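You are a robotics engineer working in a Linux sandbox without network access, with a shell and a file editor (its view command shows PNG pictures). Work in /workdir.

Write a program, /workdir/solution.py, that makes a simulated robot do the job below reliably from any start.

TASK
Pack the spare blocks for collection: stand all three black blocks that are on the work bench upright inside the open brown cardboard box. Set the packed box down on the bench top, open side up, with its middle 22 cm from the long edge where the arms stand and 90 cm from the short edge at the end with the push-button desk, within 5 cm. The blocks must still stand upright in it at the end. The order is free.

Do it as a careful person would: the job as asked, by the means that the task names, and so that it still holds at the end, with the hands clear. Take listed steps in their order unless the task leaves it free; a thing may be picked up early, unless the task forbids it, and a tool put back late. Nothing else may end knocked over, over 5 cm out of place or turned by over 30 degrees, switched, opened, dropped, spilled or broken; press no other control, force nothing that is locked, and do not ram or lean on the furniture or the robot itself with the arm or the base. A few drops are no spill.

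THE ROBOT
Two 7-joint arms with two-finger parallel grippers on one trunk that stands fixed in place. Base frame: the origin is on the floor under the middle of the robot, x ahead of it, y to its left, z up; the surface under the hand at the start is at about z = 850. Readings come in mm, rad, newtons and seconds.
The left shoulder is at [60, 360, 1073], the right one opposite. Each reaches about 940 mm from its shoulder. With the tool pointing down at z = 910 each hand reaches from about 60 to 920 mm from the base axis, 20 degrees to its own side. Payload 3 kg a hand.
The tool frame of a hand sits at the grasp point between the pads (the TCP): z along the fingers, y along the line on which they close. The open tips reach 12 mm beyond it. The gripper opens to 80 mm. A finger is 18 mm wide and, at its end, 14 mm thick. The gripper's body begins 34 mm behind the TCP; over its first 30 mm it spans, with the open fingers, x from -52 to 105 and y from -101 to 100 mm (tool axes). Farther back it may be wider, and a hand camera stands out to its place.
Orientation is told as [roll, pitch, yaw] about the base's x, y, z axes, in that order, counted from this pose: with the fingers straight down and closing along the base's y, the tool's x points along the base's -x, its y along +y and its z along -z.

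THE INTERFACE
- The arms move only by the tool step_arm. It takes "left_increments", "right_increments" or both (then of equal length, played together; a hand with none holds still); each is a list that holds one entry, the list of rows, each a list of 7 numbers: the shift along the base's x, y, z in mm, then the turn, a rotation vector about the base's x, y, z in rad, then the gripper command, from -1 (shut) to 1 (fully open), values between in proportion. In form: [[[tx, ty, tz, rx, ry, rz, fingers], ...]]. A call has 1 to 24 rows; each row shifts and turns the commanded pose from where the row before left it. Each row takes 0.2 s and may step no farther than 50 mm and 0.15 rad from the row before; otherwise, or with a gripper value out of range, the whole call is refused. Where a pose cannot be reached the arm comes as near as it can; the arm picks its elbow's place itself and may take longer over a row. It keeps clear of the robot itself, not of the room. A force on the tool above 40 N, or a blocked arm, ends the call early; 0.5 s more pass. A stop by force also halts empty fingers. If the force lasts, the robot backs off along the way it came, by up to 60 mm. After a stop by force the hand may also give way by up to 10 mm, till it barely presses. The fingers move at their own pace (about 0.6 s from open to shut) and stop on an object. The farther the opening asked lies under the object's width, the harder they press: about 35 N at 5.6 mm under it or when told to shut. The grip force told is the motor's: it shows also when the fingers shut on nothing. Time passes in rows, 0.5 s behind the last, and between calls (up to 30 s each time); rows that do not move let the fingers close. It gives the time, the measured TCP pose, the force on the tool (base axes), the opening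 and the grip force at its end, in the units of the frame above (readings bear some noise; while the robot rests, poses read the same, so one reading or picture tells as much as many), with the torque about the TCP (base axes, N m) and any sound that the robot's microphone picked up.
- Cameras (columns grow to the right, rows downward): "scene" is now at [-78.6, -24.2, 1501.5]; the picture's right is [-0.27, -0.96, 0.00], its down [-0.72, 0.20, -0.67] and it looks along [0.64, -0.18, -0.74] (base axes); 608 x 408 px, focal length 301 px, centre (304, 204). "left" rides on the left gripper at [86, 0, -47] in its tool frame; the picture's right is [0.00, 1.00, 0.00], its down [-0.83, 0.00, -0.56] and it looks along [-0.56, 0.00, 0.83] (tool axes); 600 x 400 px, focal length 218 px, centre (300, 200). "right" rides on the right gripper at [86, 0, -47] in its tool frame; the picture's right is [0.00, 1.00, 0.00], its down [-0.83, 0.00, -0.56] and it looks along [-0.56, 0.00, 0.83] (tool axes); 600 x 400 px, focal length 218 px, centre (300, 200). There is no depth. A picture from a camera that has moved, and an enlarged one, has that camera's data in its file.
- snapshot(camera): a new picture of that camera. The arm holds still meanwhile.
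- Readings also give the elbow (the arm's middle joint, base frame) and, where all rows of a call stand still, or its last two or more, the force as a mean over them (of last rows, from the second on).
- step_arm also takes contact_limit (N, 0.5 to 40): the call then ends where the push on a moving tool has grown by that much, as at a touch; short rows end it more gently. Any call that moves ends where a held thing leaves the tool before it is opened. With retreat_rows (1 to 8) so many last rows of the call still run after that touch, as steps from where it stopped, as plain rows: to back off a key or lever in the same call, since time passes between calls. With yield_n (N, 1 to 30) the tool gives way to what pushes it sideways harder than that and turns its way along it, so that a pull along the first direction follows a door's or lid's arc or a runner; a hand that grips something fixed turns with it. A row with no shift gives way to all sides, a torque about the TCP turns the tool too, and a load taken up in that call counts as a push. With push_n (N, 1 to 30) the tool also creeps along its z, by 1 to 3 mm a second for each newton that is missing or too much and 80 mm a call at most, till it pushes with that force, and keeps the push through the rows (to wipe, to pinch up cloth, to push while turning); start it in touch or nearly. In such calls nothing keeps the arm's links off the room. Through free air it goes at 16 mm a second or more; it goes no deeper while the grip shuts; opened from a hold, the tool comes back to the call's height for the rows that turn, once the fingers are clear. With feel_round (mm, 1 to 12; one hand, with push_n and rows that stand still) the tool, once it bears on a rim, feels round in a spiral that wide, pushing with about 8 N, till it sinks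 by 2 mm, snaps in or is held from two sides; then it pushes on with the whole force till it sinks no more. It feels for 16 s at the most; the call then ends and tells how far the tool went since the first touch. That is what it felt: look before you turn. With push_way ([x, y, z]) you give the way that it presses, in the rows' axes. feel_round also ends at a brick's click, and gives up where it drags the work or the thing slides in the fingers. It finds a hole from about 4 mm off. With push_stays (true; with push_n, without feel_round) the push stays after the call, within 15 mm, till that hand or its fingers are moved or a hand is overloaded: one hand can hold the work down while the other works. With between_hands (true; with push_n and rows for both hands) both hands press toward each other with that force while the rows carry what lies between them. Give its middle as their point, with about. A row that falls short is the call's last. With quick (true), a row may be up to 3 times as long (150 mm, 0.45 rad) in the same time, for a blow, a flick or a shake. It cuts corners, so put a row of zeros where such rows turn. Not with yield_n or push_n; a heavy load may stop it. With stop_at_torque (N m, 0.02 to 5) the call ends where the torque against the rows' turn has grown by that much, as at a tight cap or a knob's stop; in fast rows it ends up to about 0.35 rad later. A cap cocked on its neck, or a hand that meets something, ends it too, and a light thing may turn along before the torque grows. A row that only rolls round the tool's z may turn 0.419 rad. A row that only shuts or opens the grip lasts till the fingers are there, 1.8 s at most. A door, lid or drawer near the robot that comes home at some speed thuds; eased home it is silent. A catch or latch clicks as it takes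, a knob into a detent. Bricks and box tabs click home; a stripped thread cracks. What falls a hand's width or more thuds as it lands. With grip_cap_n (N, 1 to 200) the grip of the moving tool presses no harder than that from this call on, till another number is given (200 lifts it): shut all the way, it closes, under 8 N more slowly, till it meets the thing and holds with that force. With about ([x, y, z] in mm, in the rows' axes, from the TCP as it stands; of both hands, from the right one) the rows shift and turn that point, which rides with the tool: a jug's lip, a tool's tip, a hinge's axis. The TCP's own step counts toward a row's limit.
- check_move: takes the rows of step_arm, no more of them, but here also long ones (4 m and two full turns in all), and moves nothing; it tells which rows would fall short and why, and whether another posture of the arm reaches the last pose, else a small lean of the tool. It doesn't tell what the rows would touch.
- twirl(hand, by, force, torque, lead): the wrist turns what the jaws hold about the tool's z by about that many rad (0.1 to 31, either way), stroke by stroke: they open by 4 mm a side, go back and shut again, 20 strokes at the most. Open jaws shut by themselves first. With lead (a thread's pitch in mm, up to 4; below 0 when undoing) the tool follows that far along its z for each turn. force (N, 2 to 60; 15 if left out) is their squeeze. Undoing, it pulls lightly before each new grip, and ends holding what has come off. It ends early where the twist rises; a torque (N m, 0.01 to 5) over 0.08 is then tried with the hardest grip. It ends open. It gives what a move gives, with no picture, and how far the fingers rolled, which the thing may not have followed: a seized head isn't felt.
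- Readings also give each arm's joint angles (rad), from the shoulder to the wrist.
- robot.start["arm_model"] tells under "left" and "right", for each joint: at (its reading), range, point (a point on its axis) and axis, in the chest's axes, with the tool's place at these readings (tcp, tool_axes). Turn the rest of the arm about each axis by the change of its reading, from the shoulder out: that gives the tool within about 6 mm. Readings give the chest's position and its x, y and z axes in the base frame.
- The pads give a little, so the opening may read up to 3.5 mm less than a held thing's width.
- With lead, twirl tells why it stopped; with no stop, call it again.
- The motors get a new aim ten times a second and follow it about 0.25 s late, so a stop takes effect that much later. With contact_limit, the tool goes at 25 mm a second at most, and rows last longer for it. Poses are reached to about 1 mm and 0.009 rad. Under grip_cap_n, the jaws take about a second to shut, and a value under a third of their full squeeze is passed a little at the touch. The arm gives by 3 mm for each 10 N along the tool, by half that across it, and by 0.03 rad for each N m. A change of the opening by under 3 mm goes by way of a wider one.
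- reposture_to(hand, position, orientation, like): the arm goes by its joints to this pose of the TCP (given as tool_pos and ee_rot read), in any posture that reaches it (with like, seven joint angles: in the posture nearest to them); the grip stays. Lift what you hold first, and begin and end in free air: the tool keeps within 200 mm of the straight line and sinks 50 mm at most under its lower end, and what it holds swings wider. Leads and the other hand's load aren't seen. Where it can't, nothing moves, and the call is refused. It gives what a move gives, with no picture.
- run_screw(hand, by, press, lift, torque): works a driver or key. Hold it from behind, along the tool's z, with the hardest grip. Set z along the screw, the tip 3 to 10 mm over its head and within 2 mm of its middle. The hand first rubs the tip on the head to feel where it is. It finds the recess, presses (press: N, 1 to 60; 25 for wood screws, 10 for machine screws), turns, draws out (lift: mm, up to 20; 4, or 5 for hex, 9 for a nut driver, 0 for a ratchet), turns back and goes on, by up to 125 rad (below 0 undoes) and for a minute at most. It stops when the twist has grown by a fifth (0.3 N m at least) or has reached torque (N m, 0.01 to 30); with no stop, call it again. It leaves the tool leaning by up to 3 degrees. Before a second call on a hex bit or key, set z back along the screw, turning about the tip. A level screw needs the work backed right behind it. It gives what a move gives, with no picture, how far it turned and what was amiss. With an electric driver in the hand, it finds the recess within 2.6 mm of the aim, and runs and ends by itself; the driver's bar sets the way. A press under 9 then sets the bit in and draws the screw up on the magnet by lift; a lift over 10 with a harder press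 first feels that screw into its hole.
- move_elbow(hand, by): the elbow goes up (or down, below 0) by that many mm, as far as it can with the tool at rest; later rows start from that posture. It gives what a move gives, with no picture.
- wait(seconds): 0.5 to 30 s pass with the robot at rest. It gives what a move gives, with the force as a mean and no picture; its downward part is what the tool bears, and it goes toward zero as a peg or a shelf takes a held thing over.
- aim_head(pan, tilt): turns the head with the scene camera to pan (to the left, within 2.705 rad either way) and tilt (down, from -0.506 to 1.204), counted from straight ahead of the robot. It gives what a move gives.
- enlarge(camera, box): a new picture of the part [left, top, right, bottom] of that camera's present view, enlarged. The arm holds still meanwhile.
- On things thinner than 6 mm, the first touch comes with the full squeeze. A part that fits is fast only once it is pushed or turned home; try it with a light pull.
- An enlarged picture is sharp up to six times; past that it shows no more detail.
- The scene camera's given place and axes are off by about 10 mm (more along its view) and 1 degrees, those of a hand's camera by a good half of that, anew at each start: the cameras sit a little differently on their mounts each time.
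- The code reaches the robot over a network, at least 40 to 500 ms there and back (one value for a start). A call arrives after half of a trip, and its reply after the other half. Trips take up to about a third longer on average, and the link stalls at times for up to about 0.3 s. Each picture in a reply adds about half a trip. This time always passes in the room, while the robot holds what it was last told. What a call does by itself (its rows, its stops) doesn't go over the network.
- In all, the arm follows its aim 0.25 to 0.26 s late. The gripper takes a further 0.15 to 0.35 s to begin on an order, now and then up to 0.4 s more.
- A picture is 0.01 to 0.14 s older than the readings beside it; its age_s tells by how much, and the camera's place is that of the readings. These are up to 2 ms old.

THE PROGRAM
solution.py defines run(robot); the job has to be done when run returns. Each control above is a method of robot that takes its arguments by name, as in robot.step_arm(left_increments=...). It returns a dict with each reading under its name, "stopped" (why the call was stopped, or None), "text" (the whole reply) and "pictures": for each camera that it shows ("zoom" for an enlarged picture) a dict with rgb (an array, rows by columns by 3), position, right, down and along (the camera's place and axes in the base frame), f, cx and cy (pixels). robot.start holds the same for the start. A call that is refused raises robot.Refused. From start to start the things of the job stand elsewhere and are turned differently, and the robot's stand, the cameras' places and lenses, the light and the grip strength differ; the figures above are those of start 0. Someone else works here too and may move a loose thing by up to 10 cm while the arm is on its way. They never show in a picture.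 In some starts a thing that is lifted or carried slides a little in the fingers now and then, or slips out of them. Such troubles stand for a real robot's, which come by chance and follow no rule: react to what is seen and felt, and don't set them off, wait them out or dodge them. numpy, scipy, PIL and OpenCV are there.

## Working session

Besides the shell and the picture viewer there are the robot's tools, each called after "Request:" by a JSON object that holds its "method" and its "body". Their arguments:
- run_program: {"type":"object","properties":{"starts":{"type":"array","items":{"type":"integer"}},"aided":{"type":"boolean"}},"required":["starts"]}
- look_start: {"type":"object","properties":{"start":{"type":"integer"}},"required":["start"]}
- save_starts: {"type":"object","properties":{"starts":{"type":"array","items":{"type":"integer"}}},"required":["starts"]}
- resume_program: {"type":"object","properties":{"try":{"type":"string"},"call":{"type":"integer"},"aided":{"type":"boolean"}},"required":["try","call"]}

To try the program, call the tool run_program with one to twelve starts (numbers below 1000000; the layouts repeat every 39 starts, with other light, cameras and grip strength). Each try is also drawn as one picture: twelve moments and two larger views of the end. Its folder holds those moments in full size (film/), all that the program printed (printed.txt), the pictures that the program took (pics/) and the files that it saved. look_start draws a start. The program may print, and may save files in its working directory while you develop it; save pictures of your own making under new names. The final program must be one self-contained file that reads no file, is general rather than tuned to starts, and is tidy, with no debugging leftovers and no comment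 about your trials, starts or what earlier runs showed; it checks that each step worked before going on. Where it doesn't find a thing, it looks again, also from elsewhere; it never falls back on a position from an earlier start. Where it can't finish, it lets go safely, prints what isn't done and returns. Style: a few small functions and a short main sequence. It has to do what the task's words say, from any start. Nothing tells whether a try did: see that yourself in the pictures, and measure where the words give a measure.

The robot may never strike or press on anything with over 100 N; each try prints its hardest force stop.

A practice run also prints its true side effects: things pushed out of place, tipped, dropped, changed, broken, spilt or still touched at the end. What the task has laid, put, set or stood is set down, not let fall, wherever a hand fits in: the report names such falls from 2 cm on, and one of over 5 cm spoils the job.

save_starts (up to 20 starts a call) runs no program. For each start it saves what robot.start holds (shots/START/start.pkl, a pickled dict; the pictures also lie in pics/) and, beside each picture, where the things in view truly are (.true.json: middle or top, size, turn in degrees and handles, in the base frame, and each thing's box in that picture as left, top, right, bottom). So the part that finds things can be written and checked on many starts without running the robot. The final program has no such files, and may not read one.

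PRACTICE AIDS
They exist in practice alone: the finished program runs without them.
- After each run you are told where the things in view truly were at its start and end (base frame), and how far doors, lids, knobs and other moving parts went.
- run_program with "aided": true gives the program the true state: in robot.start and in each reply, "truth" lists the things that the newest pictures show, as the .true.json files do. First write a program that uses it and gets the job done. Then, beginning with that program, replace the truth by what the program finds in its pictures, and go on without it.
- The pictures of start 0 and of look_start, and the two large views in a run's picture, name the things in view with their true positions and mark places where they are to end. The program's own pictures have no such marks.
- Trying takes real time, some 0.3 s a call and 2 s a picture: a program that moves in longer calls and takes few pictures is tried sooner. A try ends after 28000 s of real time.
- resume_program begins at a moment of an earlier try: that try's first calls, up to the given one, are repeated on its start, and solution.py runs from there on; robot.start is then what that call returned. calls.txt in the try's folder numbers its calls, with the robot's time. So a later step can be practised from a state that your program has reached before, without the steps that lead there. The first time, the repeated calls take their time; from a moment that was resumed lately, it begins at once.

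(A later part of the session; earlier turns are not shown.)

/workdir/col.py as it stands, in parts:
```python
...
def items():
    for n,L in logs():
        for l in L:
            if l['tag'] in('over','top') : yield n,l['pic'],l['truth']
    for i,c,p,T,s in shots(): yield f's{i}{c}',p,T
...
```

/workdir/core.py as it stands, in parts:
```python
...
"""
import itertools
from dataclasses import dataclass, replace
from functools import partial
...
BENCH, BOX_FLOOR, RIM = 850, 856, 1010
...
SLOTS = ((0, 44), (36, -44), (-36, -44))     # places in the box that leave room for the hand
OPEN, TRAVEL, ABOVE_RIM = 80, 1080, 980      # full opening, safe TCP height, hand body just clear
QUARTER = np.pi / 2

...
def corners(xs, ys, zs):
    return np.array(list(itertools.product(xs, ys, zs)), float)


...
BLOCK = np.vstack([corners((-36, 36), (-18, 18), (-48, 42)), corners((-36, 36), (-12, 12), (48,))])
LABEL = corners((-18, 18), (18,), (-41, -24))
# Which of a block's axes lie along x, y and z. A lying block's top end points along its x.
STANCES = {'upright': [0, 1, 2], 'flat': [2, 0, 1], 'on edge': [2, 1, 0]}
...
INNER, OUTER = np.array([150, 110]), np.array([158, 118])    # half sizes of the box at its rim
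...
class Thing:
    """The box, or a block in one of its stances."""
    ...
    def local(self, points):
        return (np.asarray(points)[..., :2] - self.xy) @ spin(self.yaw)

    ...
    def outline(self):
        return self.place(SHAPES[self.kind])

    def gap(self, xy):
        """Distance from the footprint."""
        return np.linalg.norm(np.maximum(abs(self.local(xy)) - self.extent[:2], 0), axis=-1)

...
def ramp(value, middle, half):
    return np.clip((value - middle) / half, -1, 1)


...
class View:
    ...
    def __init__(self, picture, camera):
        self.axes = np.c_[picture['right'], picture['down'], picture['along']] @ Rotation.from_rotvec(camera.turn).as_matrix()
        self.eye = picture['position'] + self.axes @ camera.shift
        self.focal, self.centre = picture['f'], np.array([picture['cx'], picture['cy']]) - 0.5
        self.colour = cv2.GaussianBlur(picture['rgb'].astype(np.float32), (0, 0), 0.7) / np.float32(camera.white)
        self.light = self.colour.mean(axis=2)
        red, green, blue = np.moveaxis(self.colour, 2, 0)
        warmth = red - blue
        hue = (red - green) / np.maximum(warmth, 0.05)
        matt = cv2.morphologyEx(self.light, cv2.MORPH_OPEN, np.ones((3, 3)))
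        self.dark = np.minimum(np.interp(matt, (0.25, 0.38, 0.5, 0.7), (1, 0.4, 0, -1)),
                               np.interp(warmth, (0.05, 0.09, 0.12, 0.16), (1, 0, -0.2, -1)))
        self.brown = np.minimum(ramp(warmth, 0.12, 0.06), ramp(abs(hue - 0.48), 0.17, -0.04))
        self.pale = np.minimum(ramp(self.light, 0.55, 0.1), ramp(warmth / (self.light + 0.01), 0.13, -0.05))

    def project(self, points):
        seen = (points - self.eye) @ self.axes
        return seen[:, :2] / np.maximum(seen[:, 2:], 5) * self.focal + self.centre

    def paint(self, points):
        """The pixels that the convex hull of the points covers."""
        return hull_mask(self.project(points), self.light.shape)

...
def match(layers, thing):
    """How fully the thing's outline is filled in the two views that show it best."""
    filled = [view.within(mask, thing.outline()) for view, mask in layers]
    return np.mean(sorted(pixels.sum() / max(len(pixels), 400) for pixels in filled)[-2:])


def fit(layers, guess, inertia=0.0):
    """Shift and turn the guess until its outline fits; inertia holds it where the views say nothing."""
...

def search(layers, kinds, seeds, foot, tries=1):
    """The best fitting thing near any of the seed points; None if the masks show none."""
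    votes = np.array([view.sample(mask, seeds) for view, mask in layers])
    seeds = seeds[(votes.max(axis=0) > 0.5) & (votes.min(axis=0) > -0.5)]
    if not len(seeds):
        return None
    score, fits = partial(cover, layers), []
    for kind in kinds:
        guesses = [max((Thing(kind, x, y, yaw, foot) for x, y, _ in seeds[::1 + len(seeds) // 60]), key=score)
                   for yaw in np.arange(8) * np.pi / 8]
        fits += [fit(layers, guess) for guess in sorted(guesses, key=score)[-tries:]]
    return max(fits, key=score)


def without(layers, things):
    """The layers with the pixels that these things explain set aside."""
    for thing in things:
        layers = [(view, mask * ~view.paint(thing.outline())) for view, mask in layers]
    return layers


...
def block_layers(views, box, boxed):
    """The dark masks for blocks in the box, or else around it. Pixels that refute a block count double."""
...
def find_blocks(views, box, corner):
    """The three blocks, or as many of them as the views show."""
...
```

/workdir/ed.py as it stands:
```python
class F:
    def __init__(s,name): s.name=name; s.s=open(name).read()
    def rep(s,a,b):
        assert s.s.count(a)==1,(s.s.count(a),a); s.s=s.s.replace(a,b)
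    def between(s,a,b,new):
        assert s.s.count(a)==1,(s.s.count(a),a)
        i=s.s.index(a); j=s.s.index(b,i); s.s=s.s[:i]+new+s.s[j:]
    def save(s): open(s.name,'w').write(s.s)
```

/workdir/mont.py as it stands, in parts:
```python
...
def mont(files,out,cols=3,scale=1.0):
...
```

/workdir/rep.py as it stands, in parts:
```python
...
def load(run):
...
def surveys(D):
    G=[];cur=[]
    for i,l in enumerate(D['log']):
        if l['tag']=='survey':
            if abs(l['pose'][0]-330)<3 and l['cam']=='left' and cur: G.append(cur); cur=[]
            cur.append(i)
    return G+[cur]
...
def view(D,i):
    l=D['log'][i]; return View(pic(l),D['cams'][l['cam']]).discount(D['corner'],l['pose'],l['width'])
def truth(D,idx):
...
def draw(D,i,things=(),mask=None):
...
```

```bash
cd /workdir && cat mont.py; grep -v '^ *\.$' runs/018_start3/printed.txt | cut -c1-200 | head -40; cat > t.py <<'E'
from rep import *
D=load('015_start3')
ims=[]
def crop(D,i,b,mask=None,things=(),s=40,z=4):
    v=view(D,i); c=v.project(np.array([[b.x,b.y,b.foot+20]]))[0].astype(int)
    im=draw(D,i,things,mask); im=np.pad(im,((s,s),(s,s),(0,0)))
    if not(0<=c[0]<600 and 0<=c[1]<400): return np.zeros((2*s*z,2*s*z,3),np.uint8)
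    return cv2.resize(im[c[1]:c[1]+2*s,c[0]:c[0]+2*s],None,fx=z,fy=z,interpolation=cv2.INTER_NEAREST)
b=Thing('flat',503,366,np.radians(245))
rows=[]
for m in (None,'dark'):
    rows.append(np.hstack([crop(D,i,b,m) for i in (86,88,90,91,92)]))
cv2.imwrite('v/a.png',np.vstack(rows))
E
python t.py
```

```text
import sys,cv2,numpy as np
def mont(files,out,cols=3,scale=1.0):
    ims=[cv2.imread(f) if isinstance(f,str) else f for f in files]
    h=max(i.shape[0] for i in ims);w=max(i.shape[1] for i in ims)
    rows=(len(ims)+cols-1)//cols
    M=np.zeros((rows*h,cols*w,3),np.uint8)
    for k,i in enumerate(ims):
        M[k//cols*h:k//cols*h+i.shape[0],k%cols*w:k%cols*w+i.shape[1]]=i
    if scale!=1: M=cv2.resize(M,None,fx=scale,fy=scale,interpolation=cv2.INTER_AREA if scale<1 else cv2.INTER_CUBIC)
    cv2.imwrite(out,M)
if __name__=='__main__':
    mont(sys.argv[4:],sys.argv[1],int(sys.argv[2]),float(sys.argv[3]))
12s F31.0 w35.9 | [ 0.6 -0.4  1.2] tilt 0 w35.9 fz -3.0 | [ 0.3 -0.3  0.4] tilt 0 w35.9 fz -2.8 | touch 0.9 | then [-2.  0.] 0
29s F31.0 w35.8 | [-0.4 -0.   1.5] tilt 0 w35.8 fz -2.8 | [-1.   0.2  1.8] tilt 1 w35.8 fz -2.8 | touch 2.0 | then [0. 0.] 0
48s F30.7 w36.1 | [0.1 0.1 0.4] tilt 0 w36.1 fz -4.0 | [ 0.5 -0.1  0.9] tilt 0 w36.1 fz -2.8 | touch 0.4 | then [0. 0.] 0
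65s F30.9 w36.0 | [-0.5  0.3  0.6] tilt 0 w36.0 fz -3.3 | [-1.5  0.3  0.4] tilt 0 w36.0 fz -3.1 | touch 0.7 | then [ 1. -2.] 0
82s F30.4 w35.8 | [0.3 0.2 0.9] tilt 0 w35.8 fz -3.8 | [ 0.9 -0.2  0.3] tilt 0 w35.8 fz -3.1 | touch 0.5 | then [1. 0.] 0
99s F31.3 w36.1 SLIP the load slipped [ 1.   0.9 51.5  0.   0.  -0. ]  | then [1. 0.] 0
110s F31.3 w36.0 | [1.  0.  0.5] tilt 0 w36.0 fz -3.3 | [ 0.6 -0.1  0.4] tilt 0 w36.1 fz -4.2 | touch 0.7 | then [-1.  2.] 0
127s F31.3 w35.9 | [-0.3  0.4 -0. ] tilt 1 w35.9 fz -3.5 | [-1.  -0.5  1.1] tilt 1 w35.9 fz -2.5 | touch 0.8 | then [-2. -2.] 0
144s F31.0 w36.3 | [ 1.1 -0.2  0.1] tilt 1 w36.3 fz -3.4 | [1.2 0.2 0.6] tilt 1 w36.3 fz -3.1 | touch 0.6 | then [0. 1.] 0
162s F31.4 w35.6 | [ 0.8 -0.5  1. ] tilt 1 w35.6 fz -3.9 | [0.1 0.  1.4] tilt 1 w35.6 fz -2.5 | touch 1.5 | then [-1.  2.] 0
179s F31.0 w35.7 | [ 0.4  0.3 -1.5] tilt 0 w35.7 fz -3.1 | [ 0.7  0.1 -1.2] tilt 0 w35.7 fz -2.7 | touch -0.7 | then [0. 2.] 0
197s F30.9 w35.8 | [ 0.3 -0.2 -0.7] tilt 1 w35.8 fz -3.8 | [ 0.3  0.2 -0.6] tilt 1 w35.8 fz -4.0 | touch -0.4 | then [1. 1.] 0
215s F31.2 w36.0 | [-0.6  0.2 -0.2] tilt 0 w36.0 fz -2.8 | [0.2 0.2 1.3] tilt 0 w36.0 fz -3.4 | touch 0.5 | then [1. 0.] 0
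232s F31.0 w35.8 | [0.2 0.4 2.4] tilt 1 w35.8 fz -3.8 | [0.2 0.4 2.6] tilt 1 w35.8 fz -3.9 | touch 2.4 | then [1. 0.] 0
250s F30.8 w35.9 | [-0.7 -0.2  1.2] tilt 0 w35.9 fz -3.6 | [-1.3 -0.3  1.4] tilt 0 w35.9 fz -2.2 | touch 1.6 | then [ 1. -4.] 0
268s F30.6 w35.9 | [-0.8 -0.1  0.3] tilt 0 w35.9 fz -3.4 | [-1.3 -0.4  0.1] tilt 0 w35.9 fz -3.7 | touch 0.4 | then [ 0. -3.] 0
285s F30.9 w36.0 | [ 0.3  0.2 -0.2] tilt 1 w36.0 fz -2.4 | [-0.   0.1  0.3] tilt 1 w36.0 fz -3.4 | touch 0.0 | then [0. 2.] 0
302s F31.1 w36.0 | [-1.2  0.2  1.1] tilt 1 w36.0 fz -3.8 | [-0.2 -0.8  1.6] tilt 1 w36.0 fz -3.7 | touch 1.7 | then [0. 0.] 0
320s F30.7 w35.7 SLIP the load slipped [ 0.6 -1.5 50.   0.  -0.  -0. ]  | then [-5. 16.] 0
330s F31.3 w35.9 | [ 0.8  0.4 -0.7] tilt 0 w35.9 fz -3.4 | [ 0.3 -0.2 -1.1] tilt 0 w35.9 fz -3.0 | touch -1.1 | then [-1.  1.] 0
347s F30.8 w35.8 | [-0.2  0.3 -0. ] tilt 1 w35.8 fz -3.1 | [-0.2 -0.  -0.1] tilt 1 w35.8 fz -3.9 | touch 0.0 | then [ 0. -1.] 0
365s F30.8 w36.2 | [ 0.5  0.1 -0.8] tilt 0 w36.2 fz -2.4 | [-0.1  0.3  0.3] tilt 0 w36.2 fz -3.8 | touch -0.2 | then [ 0. -1.] 0
382s F31.1 w36.1 | [-2.1  0.4  0.6] tilt 0 w36.1 fz -2.7 | [-1.6 -0.1  0.6] tilt 0 w36.1 fz -2.8 | touch 0.8 | then [ 1. -3.] 0
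400s F31.3 w35.7 | [-0.1  0.4 -0.2] tilt 0 w35.7 fz -3.1 | [-0.3 -0.1 -0.5] tilt 0 w35.7 fz -2.0 | touch 0.1 | then [-1. -2.] 0
418s F31.3 w35.8 | [0.9 0.4 0.7] tilt 1 w35.8 fz -2.8 | [1.6 0.2 0.4] tilt 0 w35.8 fz -3.6 | touch 0.5 | then [1. 0.] 0
435s F30.6 w35.9 | [-1.1 -0.3 -0.3] tilt 0 w35.9 fz -3.6 | [-1.2 -0.  -0.9] tilt 0 w35.9 fz -3.4 | touch -0.6 | then [ 1. -2.] 0
452s F31.1 w36.1 SLIP the load slipped [ 1.1  0.8 50.2 -0.   0.  -0. ]  | then [ 1. -3.] 0
463s F31.1 w35.9 | [ 0.8 -0.3 -0.6] tilt 0 w35.9 fz -3.0 | [ 0.4 -0.  -0.3] tilt 0 w35.9 fz -3.0 | touch -0.4 | then [2. 1.] 0
481s F31.0 w35.8 | [-3.1 -0.2  0.9] tilt 0 w35.8 fz -3.4 | [-2.5  0.4  0.5] tilt 0 w35.8 fz -3.1 | touch 1.0 | then [ 1. -3.] 0
498s F30.4 w36.0 | [-1.5  0.3 -0.9] tilt 1 w36.0 fz -4.3 | [-1.5 -0.3 -0.3] tilt 1 w36.0 fz -3.8 | touch -0.6 | then [ 1. -2.] 0
515s F30.6 w36.2 | [-2.4  0.4  2.4] tilt 0 w36.2 fz -3.0 | [-2.2  0.2  2.1] tilt 0 w36.2 fz -3.6 | touch 2.2 | then [-1. -3.] 0
533s F31.3 w36.2 | [ 0.8  0.1 -0.4] tilt 1 w36.2 fz -3.9 | [0.6 0.7 0.4] tilt 0 w36.2 fz -3.1 | touch 0.0 | then [3. 1.] 0
550s F31.6 w36.0 SLIP the load slipped [-0.5  0.2 50.2  0.   0.  -0. ]  | then [-2. -4.] 0
561s F30.8 w36.1 | [-0.9  0.   0. ] tilt 1 w36.1 fz -3.6 | [-0.7 -0.   0.1] tilt 1 w36.1 fz -2.5 | touch 0.4 | then [ 1. -1.] 0
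578s F31.4 w35.8 SLIP the load slipped [ 0.3 -0.5 48.4 -0.  -0.  -0. ]  | then [ 1. -1.] 0
589s F30.6 w36.0 | [ 0.7 -0.5  0.2] tilt 0 w36.0 fz -3.3 | [ 0.3 -0.5 -0.1] tilt 0 w36.0 fz -3.5 | touch 0.0 | then [-1. -1.] 0
```

View /workdir/v/a.png

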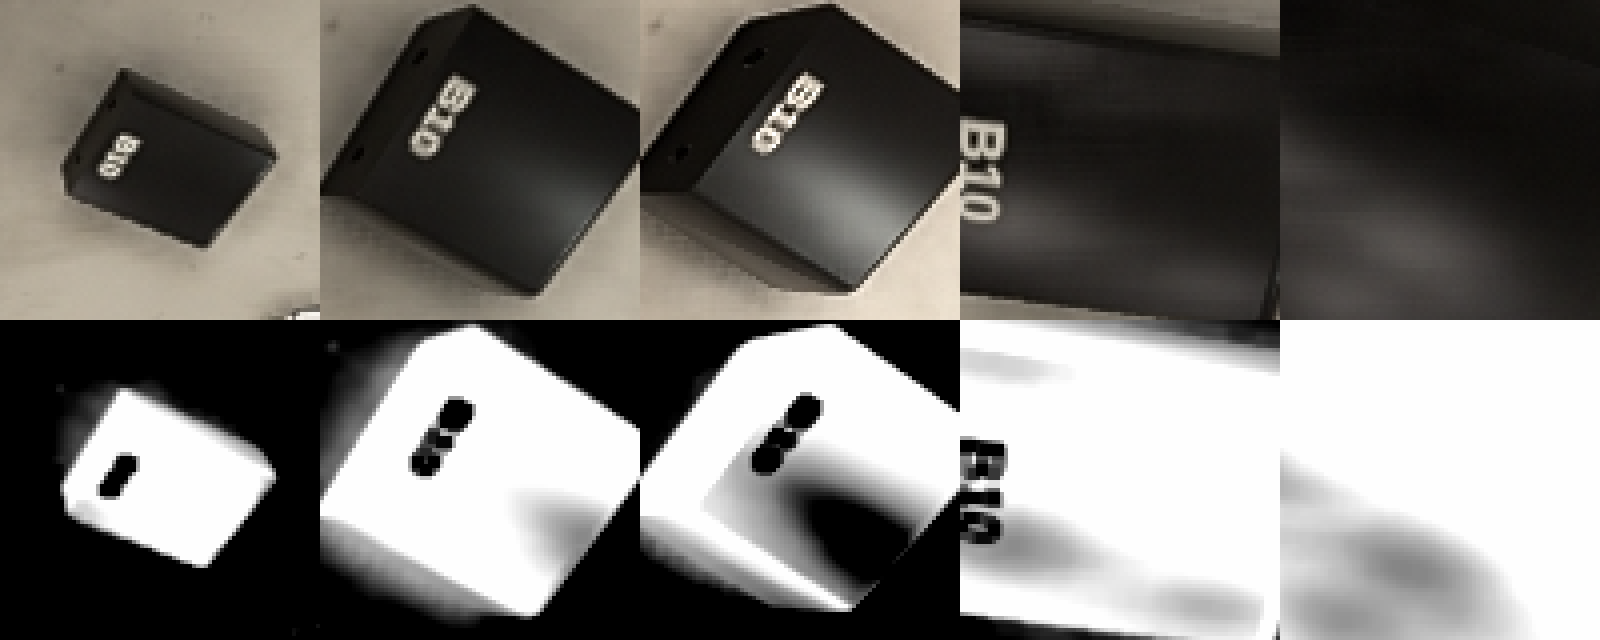

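```bash
cd /workdir && cat > t.py <<'E'
from rep import *
# colour statistics inside true blocks (eroded) vs ring around them, by light level
import sys
I=[];O=[]
for run in ['015_start3','015_start4','015_start1','015_start23','015_start25','014_start0','014_start2','014_start5']:
    D=load(run); a=[];o=[]
    for i,l in enumerate(D['log']):
        if l['tag']!='survey': continue
        box,T=truth(D,[i]); v=view(D,i)
        B=[b for b in map(as_thing,T) if b and not b.boxed]
        if not B: continue
        m=np.any([v.paint(b.outline()) for b in B],axis=0).astype(np.uint8)
        if box: hid=cv2.dilate(v.paint(box.outline()).astype(np.uint8),np.ones((9,9)))>0
        else: hid=np.zeros_like(m,bool)
        inn=(cv2.erode(m,np.ones((7,7)))>0)&~hid&(v.dark!=0); ring=(cv2.dilate(m,np.ones((31,31)))>0)&~(cv2.dilate(m,np.ones((9,9)))>0)&~hid&(v.dark!=0)
        w=(v.colour[...,0]-v.colour[...,2])/(v.light+.01)
        a.append(np.c_[v.light[inn],w[inn]]); o.append(np.c_[v.light[ring],w[ring]])
    a=np.vstack(a);o=np.vstack(o); print(run)
    for lo,hi in ((0,.25),(.25,.4),(.4,.55),(.55,.7),(.7,.9),(.9,2)):
        s=a[(a[:,0]>=lo)&(a[:,0]<hi),1]; t=o[(o[:,0]>=lo)&(o[:,0]<hi),1]
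        f=lambda s: np.round(100*np.percentile(s,[5,25,50,75,95])) if len(s) else ''
        print('  ',lo,hi,len(s),f(s),'| ring',len(t),f(t))
E
python t.py
```

```text
015_start3
   0 0.25 154849 [-3.  5. 13. 19. 29.] | ring 0 
   0.25 0.4 26469 [-11.  -8.  -4.   4.   9.] | ring 313 [  5.  23.  31.  33. 136.]
   0.4 0.55 9946 [-13. -12.  -9.  -1.   4.] | ring 2368 [-23.   5.  10.  24. 127.]
   0.55 0.7 4480 [-14. -14. -13.  -6.   0.] | ring 17167 [-0.  1.  2.  4. 18.]
   0.7 0.9 3283 [-15. -15. -14.  -6.  -0.] | ring 116221 [-0.  1.  1.  2.  3.]
   0.9 2 1959 [-11.  -8.  -7.  -5.  -4.] | ring 172228 [-4. -3. -1.  0.  2.]
015_start4
   0 0.25 245059 [-2.  9. 15. 21. 30.] | ring 788 [ 3.  9. 13. 17. 26.]
   0.25 0.4 25654 [-11.  -7.  -2.   6.  17.] | ring 1168 [  3.   9.  34.  40. 153.]
   0.4 0.55 10060 [-13.  -7.  -2.   2.   7.] | ring 3800 [  1.   4.   6.  27. 103.]
   0.55 0.7 5141 [-12.  -4.  -3.  -1.   2.] | ring 30405 [0. 1. 2. 3. 5.]
   0.7 0.9 1361 [-13.  -5.  -2.   0.   2.] | ring 167183 [-1.  0.  1.  1.  3.]
   0.9 2 517 [-2. -1. -0.  1.  2.] | ring 247651 [-5. -2. -1.  0.  1.]
015_start1
   0 0.25 136948 [ 2. 11. 17. 23. 32.] | ring 19 [46. 51. 53. 54. 55.]
   0.25 0.4 21219 [-7. -3.  5.  7. 11.] | ring 2291 [ 8. 32. 37. 45. 51.]
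   0.4 0.55 5869 [-10.  -7.  -0.   3.   6.] | ring 8071 [ 4.  5.  6.  7. 30.]
   0.55 0.7 1378 [-11.  -8.  -3.  -1.   2.] | ring 34009 [2. 3. 4. 5. 6.]
   0.7 0.9 728 [-6. -4. -3. -2.  0.] | ring 81073 [0. 2. 3. 4. 5.]
   0.9 2 167 [-8. -6. -5. -4. -3.] | ring 106122 [-4. -2. -1.  0.  2.]
015_start23
   0 0.25 89714 [-4.  8. 13. 19. 30.] | ring 0 
   0.25 0.4 13287 [-12.  -7.   1.   7.  22.] | ring 6 [ 7.  7.  8.  9. 21.]
   0.4 0.55 3419 [-13.  -6.  -1.   2.   8.] | ring 1128 [  3.   5.   6.  24. 107.]
   0.55 0.7 1365 [-8. -4. -3. -2.  2.] | ring 9383 [ 1.  2.  3.  5. 15.]
   0.7 0.9 215 [-6. -4. -4. -3. -1.] | ring 64737 [-0.  0.  1.  2.  3.]
   0.9 2 27 [-0.  0.  0.  1.  1.] | ring 81164 [-4. -1.  0.  1.  2.]
015_start25
   0 0.25 88704 [-10.  -3.   2.   5.  16.] | ring 1200 [ 15.  24.  31.  50. 106.]
   0.25 0.4 8280 [-14.  -9.  -6.   3.  33.] | ring 3693 [  5.   9.  15.  41. 165.]
   0.4 0.55 2113 [-12.  -8.  -4.  -2.   2.] | ring 6235 [  1.   4.   6. 103. 162.]
   0.55 0.7 851 [-8. -4. -3. -3. -1.] | ring 15330 [ -0.   1.   2.   4. 117.]
   0.7 0.9 127 [-5. -4. -3. -2. -1.] | ring 83047 [-1. -0.  0.  1.  3.]
   0.9 2 2 [1. 1. 1. 1. 1.] | ring 78544 [-5. -3. -1.  0.  1.]
014_start0
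   0 0.25 83843 [ 1. 10. 15. 19. 26.] | ring 7 [44. 45. 45. 46. 47.]
   0.25 0.4 14566 [-9. -5.  1.  5. 10.] | ring 243 [ 1. 22. 36. 42. 44.]
   0.4 0.55 3575 [-11.  -7.  -1.   2.   4.] | ring 679 [-0.  1.  5.  8. 28.]
   0.55 0.7 438 [-10.  -5.  -3.  -1.   1.] | ring 5641 [0. 1. 3. 4. 5.]
   0.7 0.9 54 [-8. -3. -2. -1. -1.] | ring 42737 [-1.  0.  1.  2.  3.]
   0.9 2 22 [-4. -3. -3. -2. -2.] | ring 105328 [-5. -2. -1. -0.  1.]
014_start2
   0 0.25 112240 [-2.  9. 14. 19. 27.] | ring 30 [21. 41. 49. 51. 58.]
   0.25 0.4 15332 [-9. -5.  2.  7. 11.] | ring 772 [  8.  12.  29.  46. 167.]
   0.4 0.55 2930 [-10.  -4.  -1.   2.   8.] | ring 6032 [  1.   3.   4.  11. 112.]
   0.55 0.7 528 [-5. -4. -3. -1.  1.] | ring 28748 [ 0.  1.  2.  3. 10.]
   0.7 0.9 99 [-4. -2. -1.  0.  2.] | ring 100709 [-0.  0.  1.  2.  3.]
   0.9 2 13 [-4. -3. -3. -3. -2.] | ring 57041 [-3. -2. -0.  1.  2.]
014_start5
   0 0.25 90569 [-5.  5.  8. 11. 18.] | ring 0 
   0.25 0.4 20013 [-10.  -6.   2.   4.   8.] | ring 140 [  0.   2.   3.  60. 146.]
   0.4 0.55 3654 [-12.  -7.  -2.   1.   3.] | ring 2418 [  1.   2.   4.   8. 124.]
   0.55 0.7 627 [-13.  -4.  -3.  -2.  -0.] | ring 16101 [ 0.  2.  3.  3. 20.]
   0.7 0.9 16 [-4. -1.  0.  1.  2.] | ring 85007 [-0.  1.  1.  2.  3.]
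   0.9 2 2 [-1. -0.  0.  0.  1.] | ring 79063 [-9. -3. -2. -0.  1.]
```

```bash
cd /workdir && ls shots | tr '\n' ' '; cat > t.py <<'E'
import json,glob,numpy as np,collections
np.set_printoptions(suppress=True,precision=0,linewidth=200)
R=collections.defaultdict(list); seen=set()
for s in sorted(glob.glob('shots/*'),key=lambda s:int(s.split('/')[1])):
    n=int(s.split('/')[1])
    if n%39 in seen: continue
    seen.add(n%39); T={}
    for f in glob.glob(s+'/**/*.true.json',recursive=True):
        J=json.load(open(f)); J=J if isinstance(J,list) else [v for v in J.values() if isinstance(v,list)][0]
        for t in J: T[t['name'],tuple(t.get('centre',t.get('top',[0])))]=t
    be=[t for (k,_),t in T.items() if k=='work bench']
    if not be: continue
    c=np.array(be[0]['top'][:2])-[420,1100]
    line=f'{n} corner {c}'
    for (k,p),t in T.items():
        if len(p)==3:
            R[k].append(np.r_[np.array(p[:2])-c,p[2],t.get('yaw',0)])
            if k=='plug gauge': line+=f" gauge {np.array(p[:2])-c} {t.get('yaw')} {t.get('size')}"
    line+=' blocks '+' '.join(str(np.array(p[:2])-c) for (k,p) in T if k=='black block' and p[0]-c[0]<800)+' box '+' '.join(str(np.array(p[:2])-c)+str(t['yaw']) for (k,p),t in T.items() if k=='open cardboard box')
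    print(line)
for k,v in R.items(): v=np.array(v); print(k,len(v),v.min(0),v.max(0))
E
python t.py
```

```text
0 1 10 11 12 13 14 15 16 17 18 19 2 20 21 22 23 24 25 3 4 5 6 7 8 9 0 corner [ 290. -950.] gauge [ 336. 1366.] -78.0 [94.0, 12.0, 12.0] blocks [  87. 1167.] [ 45. 946.] [138. 603.] box [458. 968.]-148.0
1 corner [  240. -1000.] gauge [ 379. 1335.] -78.0 [94.0, 12.0, 12.0] blocks [ 139. 1075.] [ 42. 997.] [216. 843.] box [492. 944.]59.0
2 corner [ 290. -850.] blocks [ 127. 1020.] [ 31. 786.] [165. 685.] box [449. 872.]81.0
3 corner [ 290. -950.] gauge [ 336. 1445.] -78.0 [94.0, 12.0, 12.0] blocks [  38. 1195.] [109. 990.] [264. 909.] box [501. 954.]-103.0
4 corner [ 290. -950.] gauge [ 336. 1275.] -78.0 [94.0, 12.0, 12.0] blocks [ 56. 959.] [137. 748.] [173. 596.] box [401. 892.]-63.0
5 corner [ 290. -950.] gauge [ 336. 1439.] -78.0 [94.0, 12.0, 12.0] blocks [ 296. 1249.] [194. 983.] [159. 752.] box [500. 848.]46.0
8 corner [ 240. -950.] gauge [ 375. 1335.] -78.0 [94.0, 12.0, 12.0] blocks [ 218. 1151.] [ 64. 868.] [149. 645.] box [509. 884.]35.0
9 corner [ 290. -950.] gauge [ 336. 1265.] -78.0 [94.0, 12.0, 12.0] blocks [ 220. 1018.] [ 60. 961.] [ 44. 654.] box [497. 888.]60.0
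10 corner [ 290. -900.] gauge [ 336. 1283.] -78.0 [94.0, 12.0, 12.0] blocks [  50. 1099.] [128. 991.] [140. 735.] box [389. 959.]-108.0
12 corner [ 340. -950.] gauge [ 298. 1335.] -78.0 [94.0, 12.0, 12.0] blocks [184. 979.] [116. 696.] [158. 602.] box [416. 885.]-176.0
13 corner [  290. -1000.] gauge [ 336. 1251.] -78.0 [94.0, 12.0, 12.0] blocks [174. 986.] [ 86. 752.] [ 95. 616.] box [493. 879.]175.0
14 corner [ 290. -950.] blocks [ 100. 1144.] [123. 982.] [169. 827.] box [457. 845.]-58.0
15 corner [ 290. -950.] gauge [ 391. 1335.] -78.0 [94.0, 12.0, 12.0] blocks [ 292. 1112.] [143. 968.] [189. 737.] box [473. 878.]84.0
16 corner [ 290. -950.] gauge [ 336. 1188.] -78.0 [94.0, 12.0, 12.0] blocks [  87. 1061.] [ 39. 884.] [ 95. 576.] box [429. 803.]-30.0
17 corner [  340. -1000.] gauge [ 336. 1186.] -78.0 [94.0, 12.0, 12.0] blocks [114. 930.] [159. 791.] [280. 522.] box [411. 880.]164.0
18 corner [ 290. -950.] gauge [ 336. 1436.] -78.0 [94.0, 12.0, 12.0] blocks [ 145. 1355.] [ 139. 1079.] [131. 821.] box [500. 911.]-142.0
19 corner [  290. -1000.] gauge [ 252. 1335.] -78.0 [94.0, 12.0, 12.0] blocks [ 211. 1120.] [127. 993.] [114. 709.] box [365. 815.]81.0
20 corner [ 240. -950.] blocks [  69. 1096.] [ 84. 831.] [266. 613.] box [323. 901.]111.0
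21 corner [ 340. -950.] gauge [ 336. 1389.] -78.0 [94.0, 12.0, 12.0] blocks [  43. 1202.] [ 74. 903.] [311. 678.] box [437. 909.]-13.0
22 corner [ 240. -900.] gauge [ 373. 1335.] -78.0 [94.0, 12.0, 12.0] blocks [ 257. 1255.] [ 71. 991.] [254. 741.] box [417. 956.]177.0
23 corner [  240. -1000.] gauge [ 336. 1199.] -78.0 [94.0, 12.0, 12.0] blocks [137. 903.] [ 63. 760.] [ 86. 538.] box [394. 875.]-126.0
24 corner [ 290. -950.] gauge [ 336. 1377.] -78.0 [94.0, 12.0, 12.0] blocks [ 121. 1089.] [ 79. 997.] [ 38. 763.] box [389. 872.]-67.0
25 corner [  340. -1000.] gauge [ 336. 1223.] -78.0 [94.0, 12.0, 12.0] blocks [248. 915.] [ 67. 707.] [280. 508.] box [472. 823.]178.0
black block 69 [  31.  508.  898. -179.] [ 311. 1355.  898.  179.]
ship carton 8 [ 321.  848.  856. -148.] [503. 967. 856. 177.]
open cardboard box 23 [ 323.  803.  930. -176.] [509. 968. 930. 178.]
work bench 23 [ 420. 1100.  850.  -90.] [ 420. 1100.  850.  -90.]
pivot bush 130 [ 358.  497.  863. -131.] [434. 566. 864.  34.]
plug gauge 20 [ 252. 1186.  856.  -78.] [ 391. 1445.  856.  -78.]
parts bin 23 [420. 530. 885. -90.] [420. 530. 885. -90.]
line start button 16 [435. 375. 943.   0.] [435. 375. 943.   0.]
cap screw 15 [ 557.  496.  859. -158.] [596. 547. 859.  94.]
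far belt button 6 [525. 375. 943.   0.] [525. 375. 943.   0.]
parts scale tare button 3 [ 354. 1535.  869.    0.] [ 354. 1535.  869.    0.]
parts scale 2 [ 440. 1590.  859.  -90.] [ 440. 1590.  859.  -90.]
stop button 5 [435. 280. 943.   0.] [435. 280. 943.   0.]
reset button 1 [435. 185. 943.   0.] [435. 185. 943.   0.]
```

```bash
cd /workdir && cp core.py core_v2.py && cat > t.py <<'E'
from ed import F
f=F('core.py')
f.rep("import itertools\n","import heapq\nimport itertools\n")
f.rep("OPEN, TRAVEL, ABOVE_RIM = 80, 1080, 980      # full opening, safe TCP height, hand body just clear\n",
"LIFTS = (20, 40, 70, 125, 190)               # heights at which a block may be carried\nOPEN, TRAVEL = 80, 1080                      # full opening, safe TCP height\n")
f.rep("LABEL = corners((-18, 18), (18,), (-41, -24))","LABEL = corners((-18, 18), (18,), (-45, -28))")
f.between("        matt = cv2.morphologyEx","        self.brown =","""        tint = warmth / (self.light + 0.01)
        matt = cv2.morphologyEx(self.light, cv2.MORPH_OPEN, np.ones((3, 3)))
        dim = np.interp(matt, (0.25, 0.38, 0.5, 0.7), (1, 0.4, 0, -1))
        # A block's lettering and its bluish glints do not speak against it.
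        lettering = cv2.morphologyEx(dim, cv2.MORPH_CLOSE, np.ones((9, 9)))
        glint = np.minimum(ramp(tint, -0.03, -0.03), ramp(matt, 0.9, -0.1))
        self.dark = np.minimum(np.maximum(dim, np.minimum(np.maximum(lettering, glint), 0)),
                               np.interp(warmth, (0.05, 0.09, 0.12, 0.16), (1, 0, -0.2, -1)))
""")
f.rep("ramp(warmth / (self.light + 0.01), 0.13, -0.05)","ramp(tint, 0.13, -0.05)")
f.rep("def search(layers, kinds, seeds, foot, tries=1):","def search(layers, kinds, seeds, foot, tries=2):")
f.rep("""        fits += [fit(layers, guess) for guess in sorted(guesses, key=score)[-tries:]]
""","""        best = guesses.index(max(guesses, key=score))
        fits += [fit(layers, guesses[best - turn]) for turn in range(0, 8, 8 // tries)]
""")
f.save()
E
python t.py; cat > fp.py <<'E'
import sys
from rep import *
from multiprocessing import Pool
def one(run):
    D=load(run); out=[]
    for g in surveys(D)[::4]:
        V=[view(D,i) for i in g[:7]]; box,T=truth(D,g); B=[b for b in map(as_thing,T) if b]
        if box is None: continue
        L=block_layers(V,box,False); B=[fit(L,b,1) for b in B if not b.boxed]
        L=without(L,B); c=D['corner']
        seeds = corners(c[0] + np.arange(10, 700, 12), np.arange(c[1], 900, 12), (BENCH + 28,))
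        seeds=seeds[~(abs(box.local(seeds)) < INNER).all(axis=1)]
        for b in B: seeds=seeds[b.gap(seeds)>12]
        b=search(L,STANCES,seeds,BENCH)
        out.append(f"{b and (b.xy-c).round()} {b and match(L,b) or 0:.2f}")
    return run,out
if __name__=='__main__':
    cv2.setNumThreads(0)
    for o in Pool(2).imap(one,sys.argv[1:]): print(*o,flush=True)
E
export OMP_NUM_THREADS=1; timeout 280 python bench.py 20 015_start3 015_start4 | cut -c1-200 | grep -E ' (f|o)\['; timeout 280 python fp.py 015_start3 015_start4 015_start1 015_start23 015_start25 014_start0 014_start2 014_start5
```

```text
015_start3 58 rough 3 0.72 box [ 0.5 -0.3] 0.1 0.87 | ui[4.2 0.9] 3 m0.53; f[2.2 0. ] 0 m0.67; ui[4. 3.] -2 m0.70 n3 6.0s
015_start3 65 rough 2 0.72 box [ 1.1 -0.1] 0.4 0.84 | ui[3.4 0.9] 1 m0.57; f[1.  0.5] 1 m0.75; ui[4.5 2.5] 1 m0.68 n3 7.1s
015_start3 72 rough 3 0.72 box [ 1.2 -0.1] 0.4 0.87 | ui[3.2 1.2] 1 m0.53; f[-0.   0.9] 1 m0.75; ui[3.7 2.5] -1 m0.70 n3 5.9s
015_start3 79 rough 3 0.73 box [ 0.8 -0.1] 0.5 0.87 | ui[2.  0.2] 1 m0.57; f[-0.1  0.8] 1 m0.73; ui[3.  2.8] 0 m0.69 n3 6.3s
015_start3 86 rough 2 0.73 box [ 0.9 -0.3] 0.4 0.89 | ui[4.2 0.9] 3 m0.54; f[-0.6  0.9] 0 m0.76; ui[4.3 2.6] 0 m0.73 n3 5.6s
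015_start3 93 rough 5 0.74 box [1.  0.1] 0.4 0.87 | ui[3.8 0.5] 1 m0.54; f[-0.1  1.1] 0 m0.72; ui[4.3 3.2] -0 m0.68 n3 6.3s
015_start3 102 rough 3 0.75 box [ 1.  -0.3] 0.5 0.86 | ui[3.7 0.9] 2 m0.50; f[0.5 0.3] 0 m0.70; ui[4.5 2.7] -1 m0.67 n3 5.4s
015_start3 107 rough 3 0.73 box [ 0.7 -0.2] 0.4 0.85 | ui[2.5 0.9] 1 m0.54; f[-0.2  1.5] 1 m0.68; ui[3.  2.5] -2 m0.68 n3 6.3s
015_start4 35 rough 3 0.89 box [ 0.6 -0.3] 0.0 0.97 | u[ 1.3 -0.7] -0 m0.80; u[ 0. -1.] -1 m0.83; o[-0.1 -0.4] -44 m0.67 n3 6.6s
015_start4 42 rough 3 0.89 box [ 0.8 -0.3] -0.1 0.96 | u[ 1.9 -0.9] -2 m0.82; u[-0.1 -1.2] -2 m0.81; o[-2.6  0.2] -48 m0.26 n3 7.1s
015_start4 49 rough 5 0.89 box [1.3 0.2] 0.0 0.95 | u[1.3 0.3] 0 m0.86; u[ 0.8 -0.8] -1 m0.83; o[-0.8 -1.3] -8 m0.37 n3 6.3s
015_start4 56 rough 4 0.89 box [ 1.1 -0.1] -0.0 0.96 | u[ 1.2 -0.3] 1 m0.84; u[ 0.6 -1.1] 1 m0.81; o[-0.2 -5.4] -9 m0.36 n3 6.3s
015_start4 63 rough 4 0.89 box [ 1.4 -0.2] 0.1 0.96 | u[ 0.3 -0.5] 2 m0.84; u[ 1.  -1.2] 1 m0.79; o[-0.6 -3.3] -9 m0.36 n3 5.9s
015_start4 70 rough 4 0.89 box [ 0.8 -0.2] 0.0 0.96 | u[ 1.1 -0.5] 1 m0.87; u[ 0.2 -0.9] 0 m0.80; o[-0.8 -5.3] -10 m0.31 n3 5.3s
015_start4 77 rough 5 0.89 box [ 1.6 -0.4] -0.1 0.95 | u[ 1.2 -0.4] -1 m0.84; u[ 0.2 -1.5] -1 m0.85; o[-0.3 -3.1] -9 m0.37 n3 5.8s
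015_start4 84 rough 3 0.89 box [ 0.8 -0.6] 0.1 0.96 | u[ 1.3 -0.4] -1 m0.82; u[ 1.5 -1.2] -0 m0.79; o[-0.8 -5.1] -10 m0.32 n3 5.7s
015_start4 91 rough 4 0.89 box [ 0.9 -0.1] 0.1 0.96 | u[ 1.6 -0.5] 0 m0.84; u[ 0.6 -0.8] -1 m0.80; o[-1.1 -4. ] -9 m0.37 n3 7.1s
015_start4 98 rough 4 0.89 box [ 1.  -0.4] 0.1 0.96 | u[ 2.  -0.5] -1 m0.82; u[ 0.6 -0.8] 0 m0.81; o[-0.9 -4.3] -10 m0.33 n3 4.8s
015_start4 105 rough 4 0.89 box [ 1.2 -0.1] 0.0 0.96 | u[ 1.2 -0.9] 0 m0.80; u[ 1.2 -1. ] 1 m0.81; o[-1.7 -3.2] -9 m0.34 n3 4.7s
015_start4 112 rough 4 0.90 box [ 1.1 -0.3] 0.1 0.96 | u[ 1.4 -0.8] -1 m0.82; u[ 0.5 -0.7] -1 m0.80; o[-1.5 -4. ] -10 m0.34 n3 6.2s
015_start3 ['[ 725. 1554.] 0.23', '[ 723. 1559.] 0.20', '[ 724. 1559.] 0.20', '[ 696. 1829.] 0.02']
015_start4 ['[ 730. 1548.] 0.08', '[ 699. 1777.] 0.11', '[ 700. 1780.] 0.10', '[ 697. 1777.] 0.09']
015_start1 ['[372. 124.] 0.03', '[ 702. 1543.] 0.09', '[ 708. 1552.] 0.09']
015_start23 ['[ 725. 1550.] 0.11', '[ 728. 1549.] 0.06']
015_start25 ['[ 740. 1557.] 0.06', '[ 711. 1557.] 0.06']
014_start0 ['[ 726. 1553.] 0.09', '[ 748. 1550.] 0.13', '[ 708. 1554.] 0.03']
014_start2 ['[ 551. 1339.] 0.15', '[ 703. 1541.] 0.06']
014_start5 ['[ 717. 1547.] 0.10', '[ 725. 1566.] 0.24']
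```

```bash
cd /workdir && cat > t.py <<'E'
from rep import *
D=load('015_start4')
for g in surveys(D)[3:6]:
    print(g,[ (t['centre'],t['yaw'],t['tilt'],t.get('size')) for t in truth(D,g)[1]])
g=surveys(D)[5]; V=[view(D,i) for i in g[:5]]; box,T=truth(D,g)
F=find_blocks(V,box,D['corner']); print(F)
mont([draw(D,g[1],F),draw(D,g[1],F,'dark'),draw(D,g[3],F),draw(D,g[-1]+1,F),draw(D,g[-1]+2,F),draw(D,g[-1]+2,F,'dark')],'v/a.png',3)
E
python t.py
```

```text
[35, 36, 37, 38, 39] [([504.0, 272.0, 898.0], 0.0, 0, [72.0, 36.0, 96.0]), ([499.0, -508.0, 898.0], 0.0, 0, [72.0, 36.0, 96.0]), ([553.0, -340.0, 886.0], -96.0, 90, [72.0, 36.0, 96.0])]
[42, 43, 44, 45, 46] [([504.0, 272.0, 898.0], 0.0, 0, [72.0, 36.0, 96.0]), ([499.0, -508.0, 898.0], 0.0, 0, [72.0, 36.0, 96.0]), ([460.0, -707.0, 886.0], -177.0, 90, [72.0, 36.0, 96.0])]
[49, 50, 51, 52, 53] [([504.0, 272.0, 898.0], 0.0, 0, [72.0, 36.0, 96.0]), ([499.0, -508.0, 898.0], 0.0, 0, [72.0, 36.0, 96.0]), ([442.0, -778.0, 886.0], 124.0, 90, [72.0, 36.0, 96.0])]
[<upright 505 272 180>, <upright 500 -509 -1>, <on edge 441 -779 296>]
```

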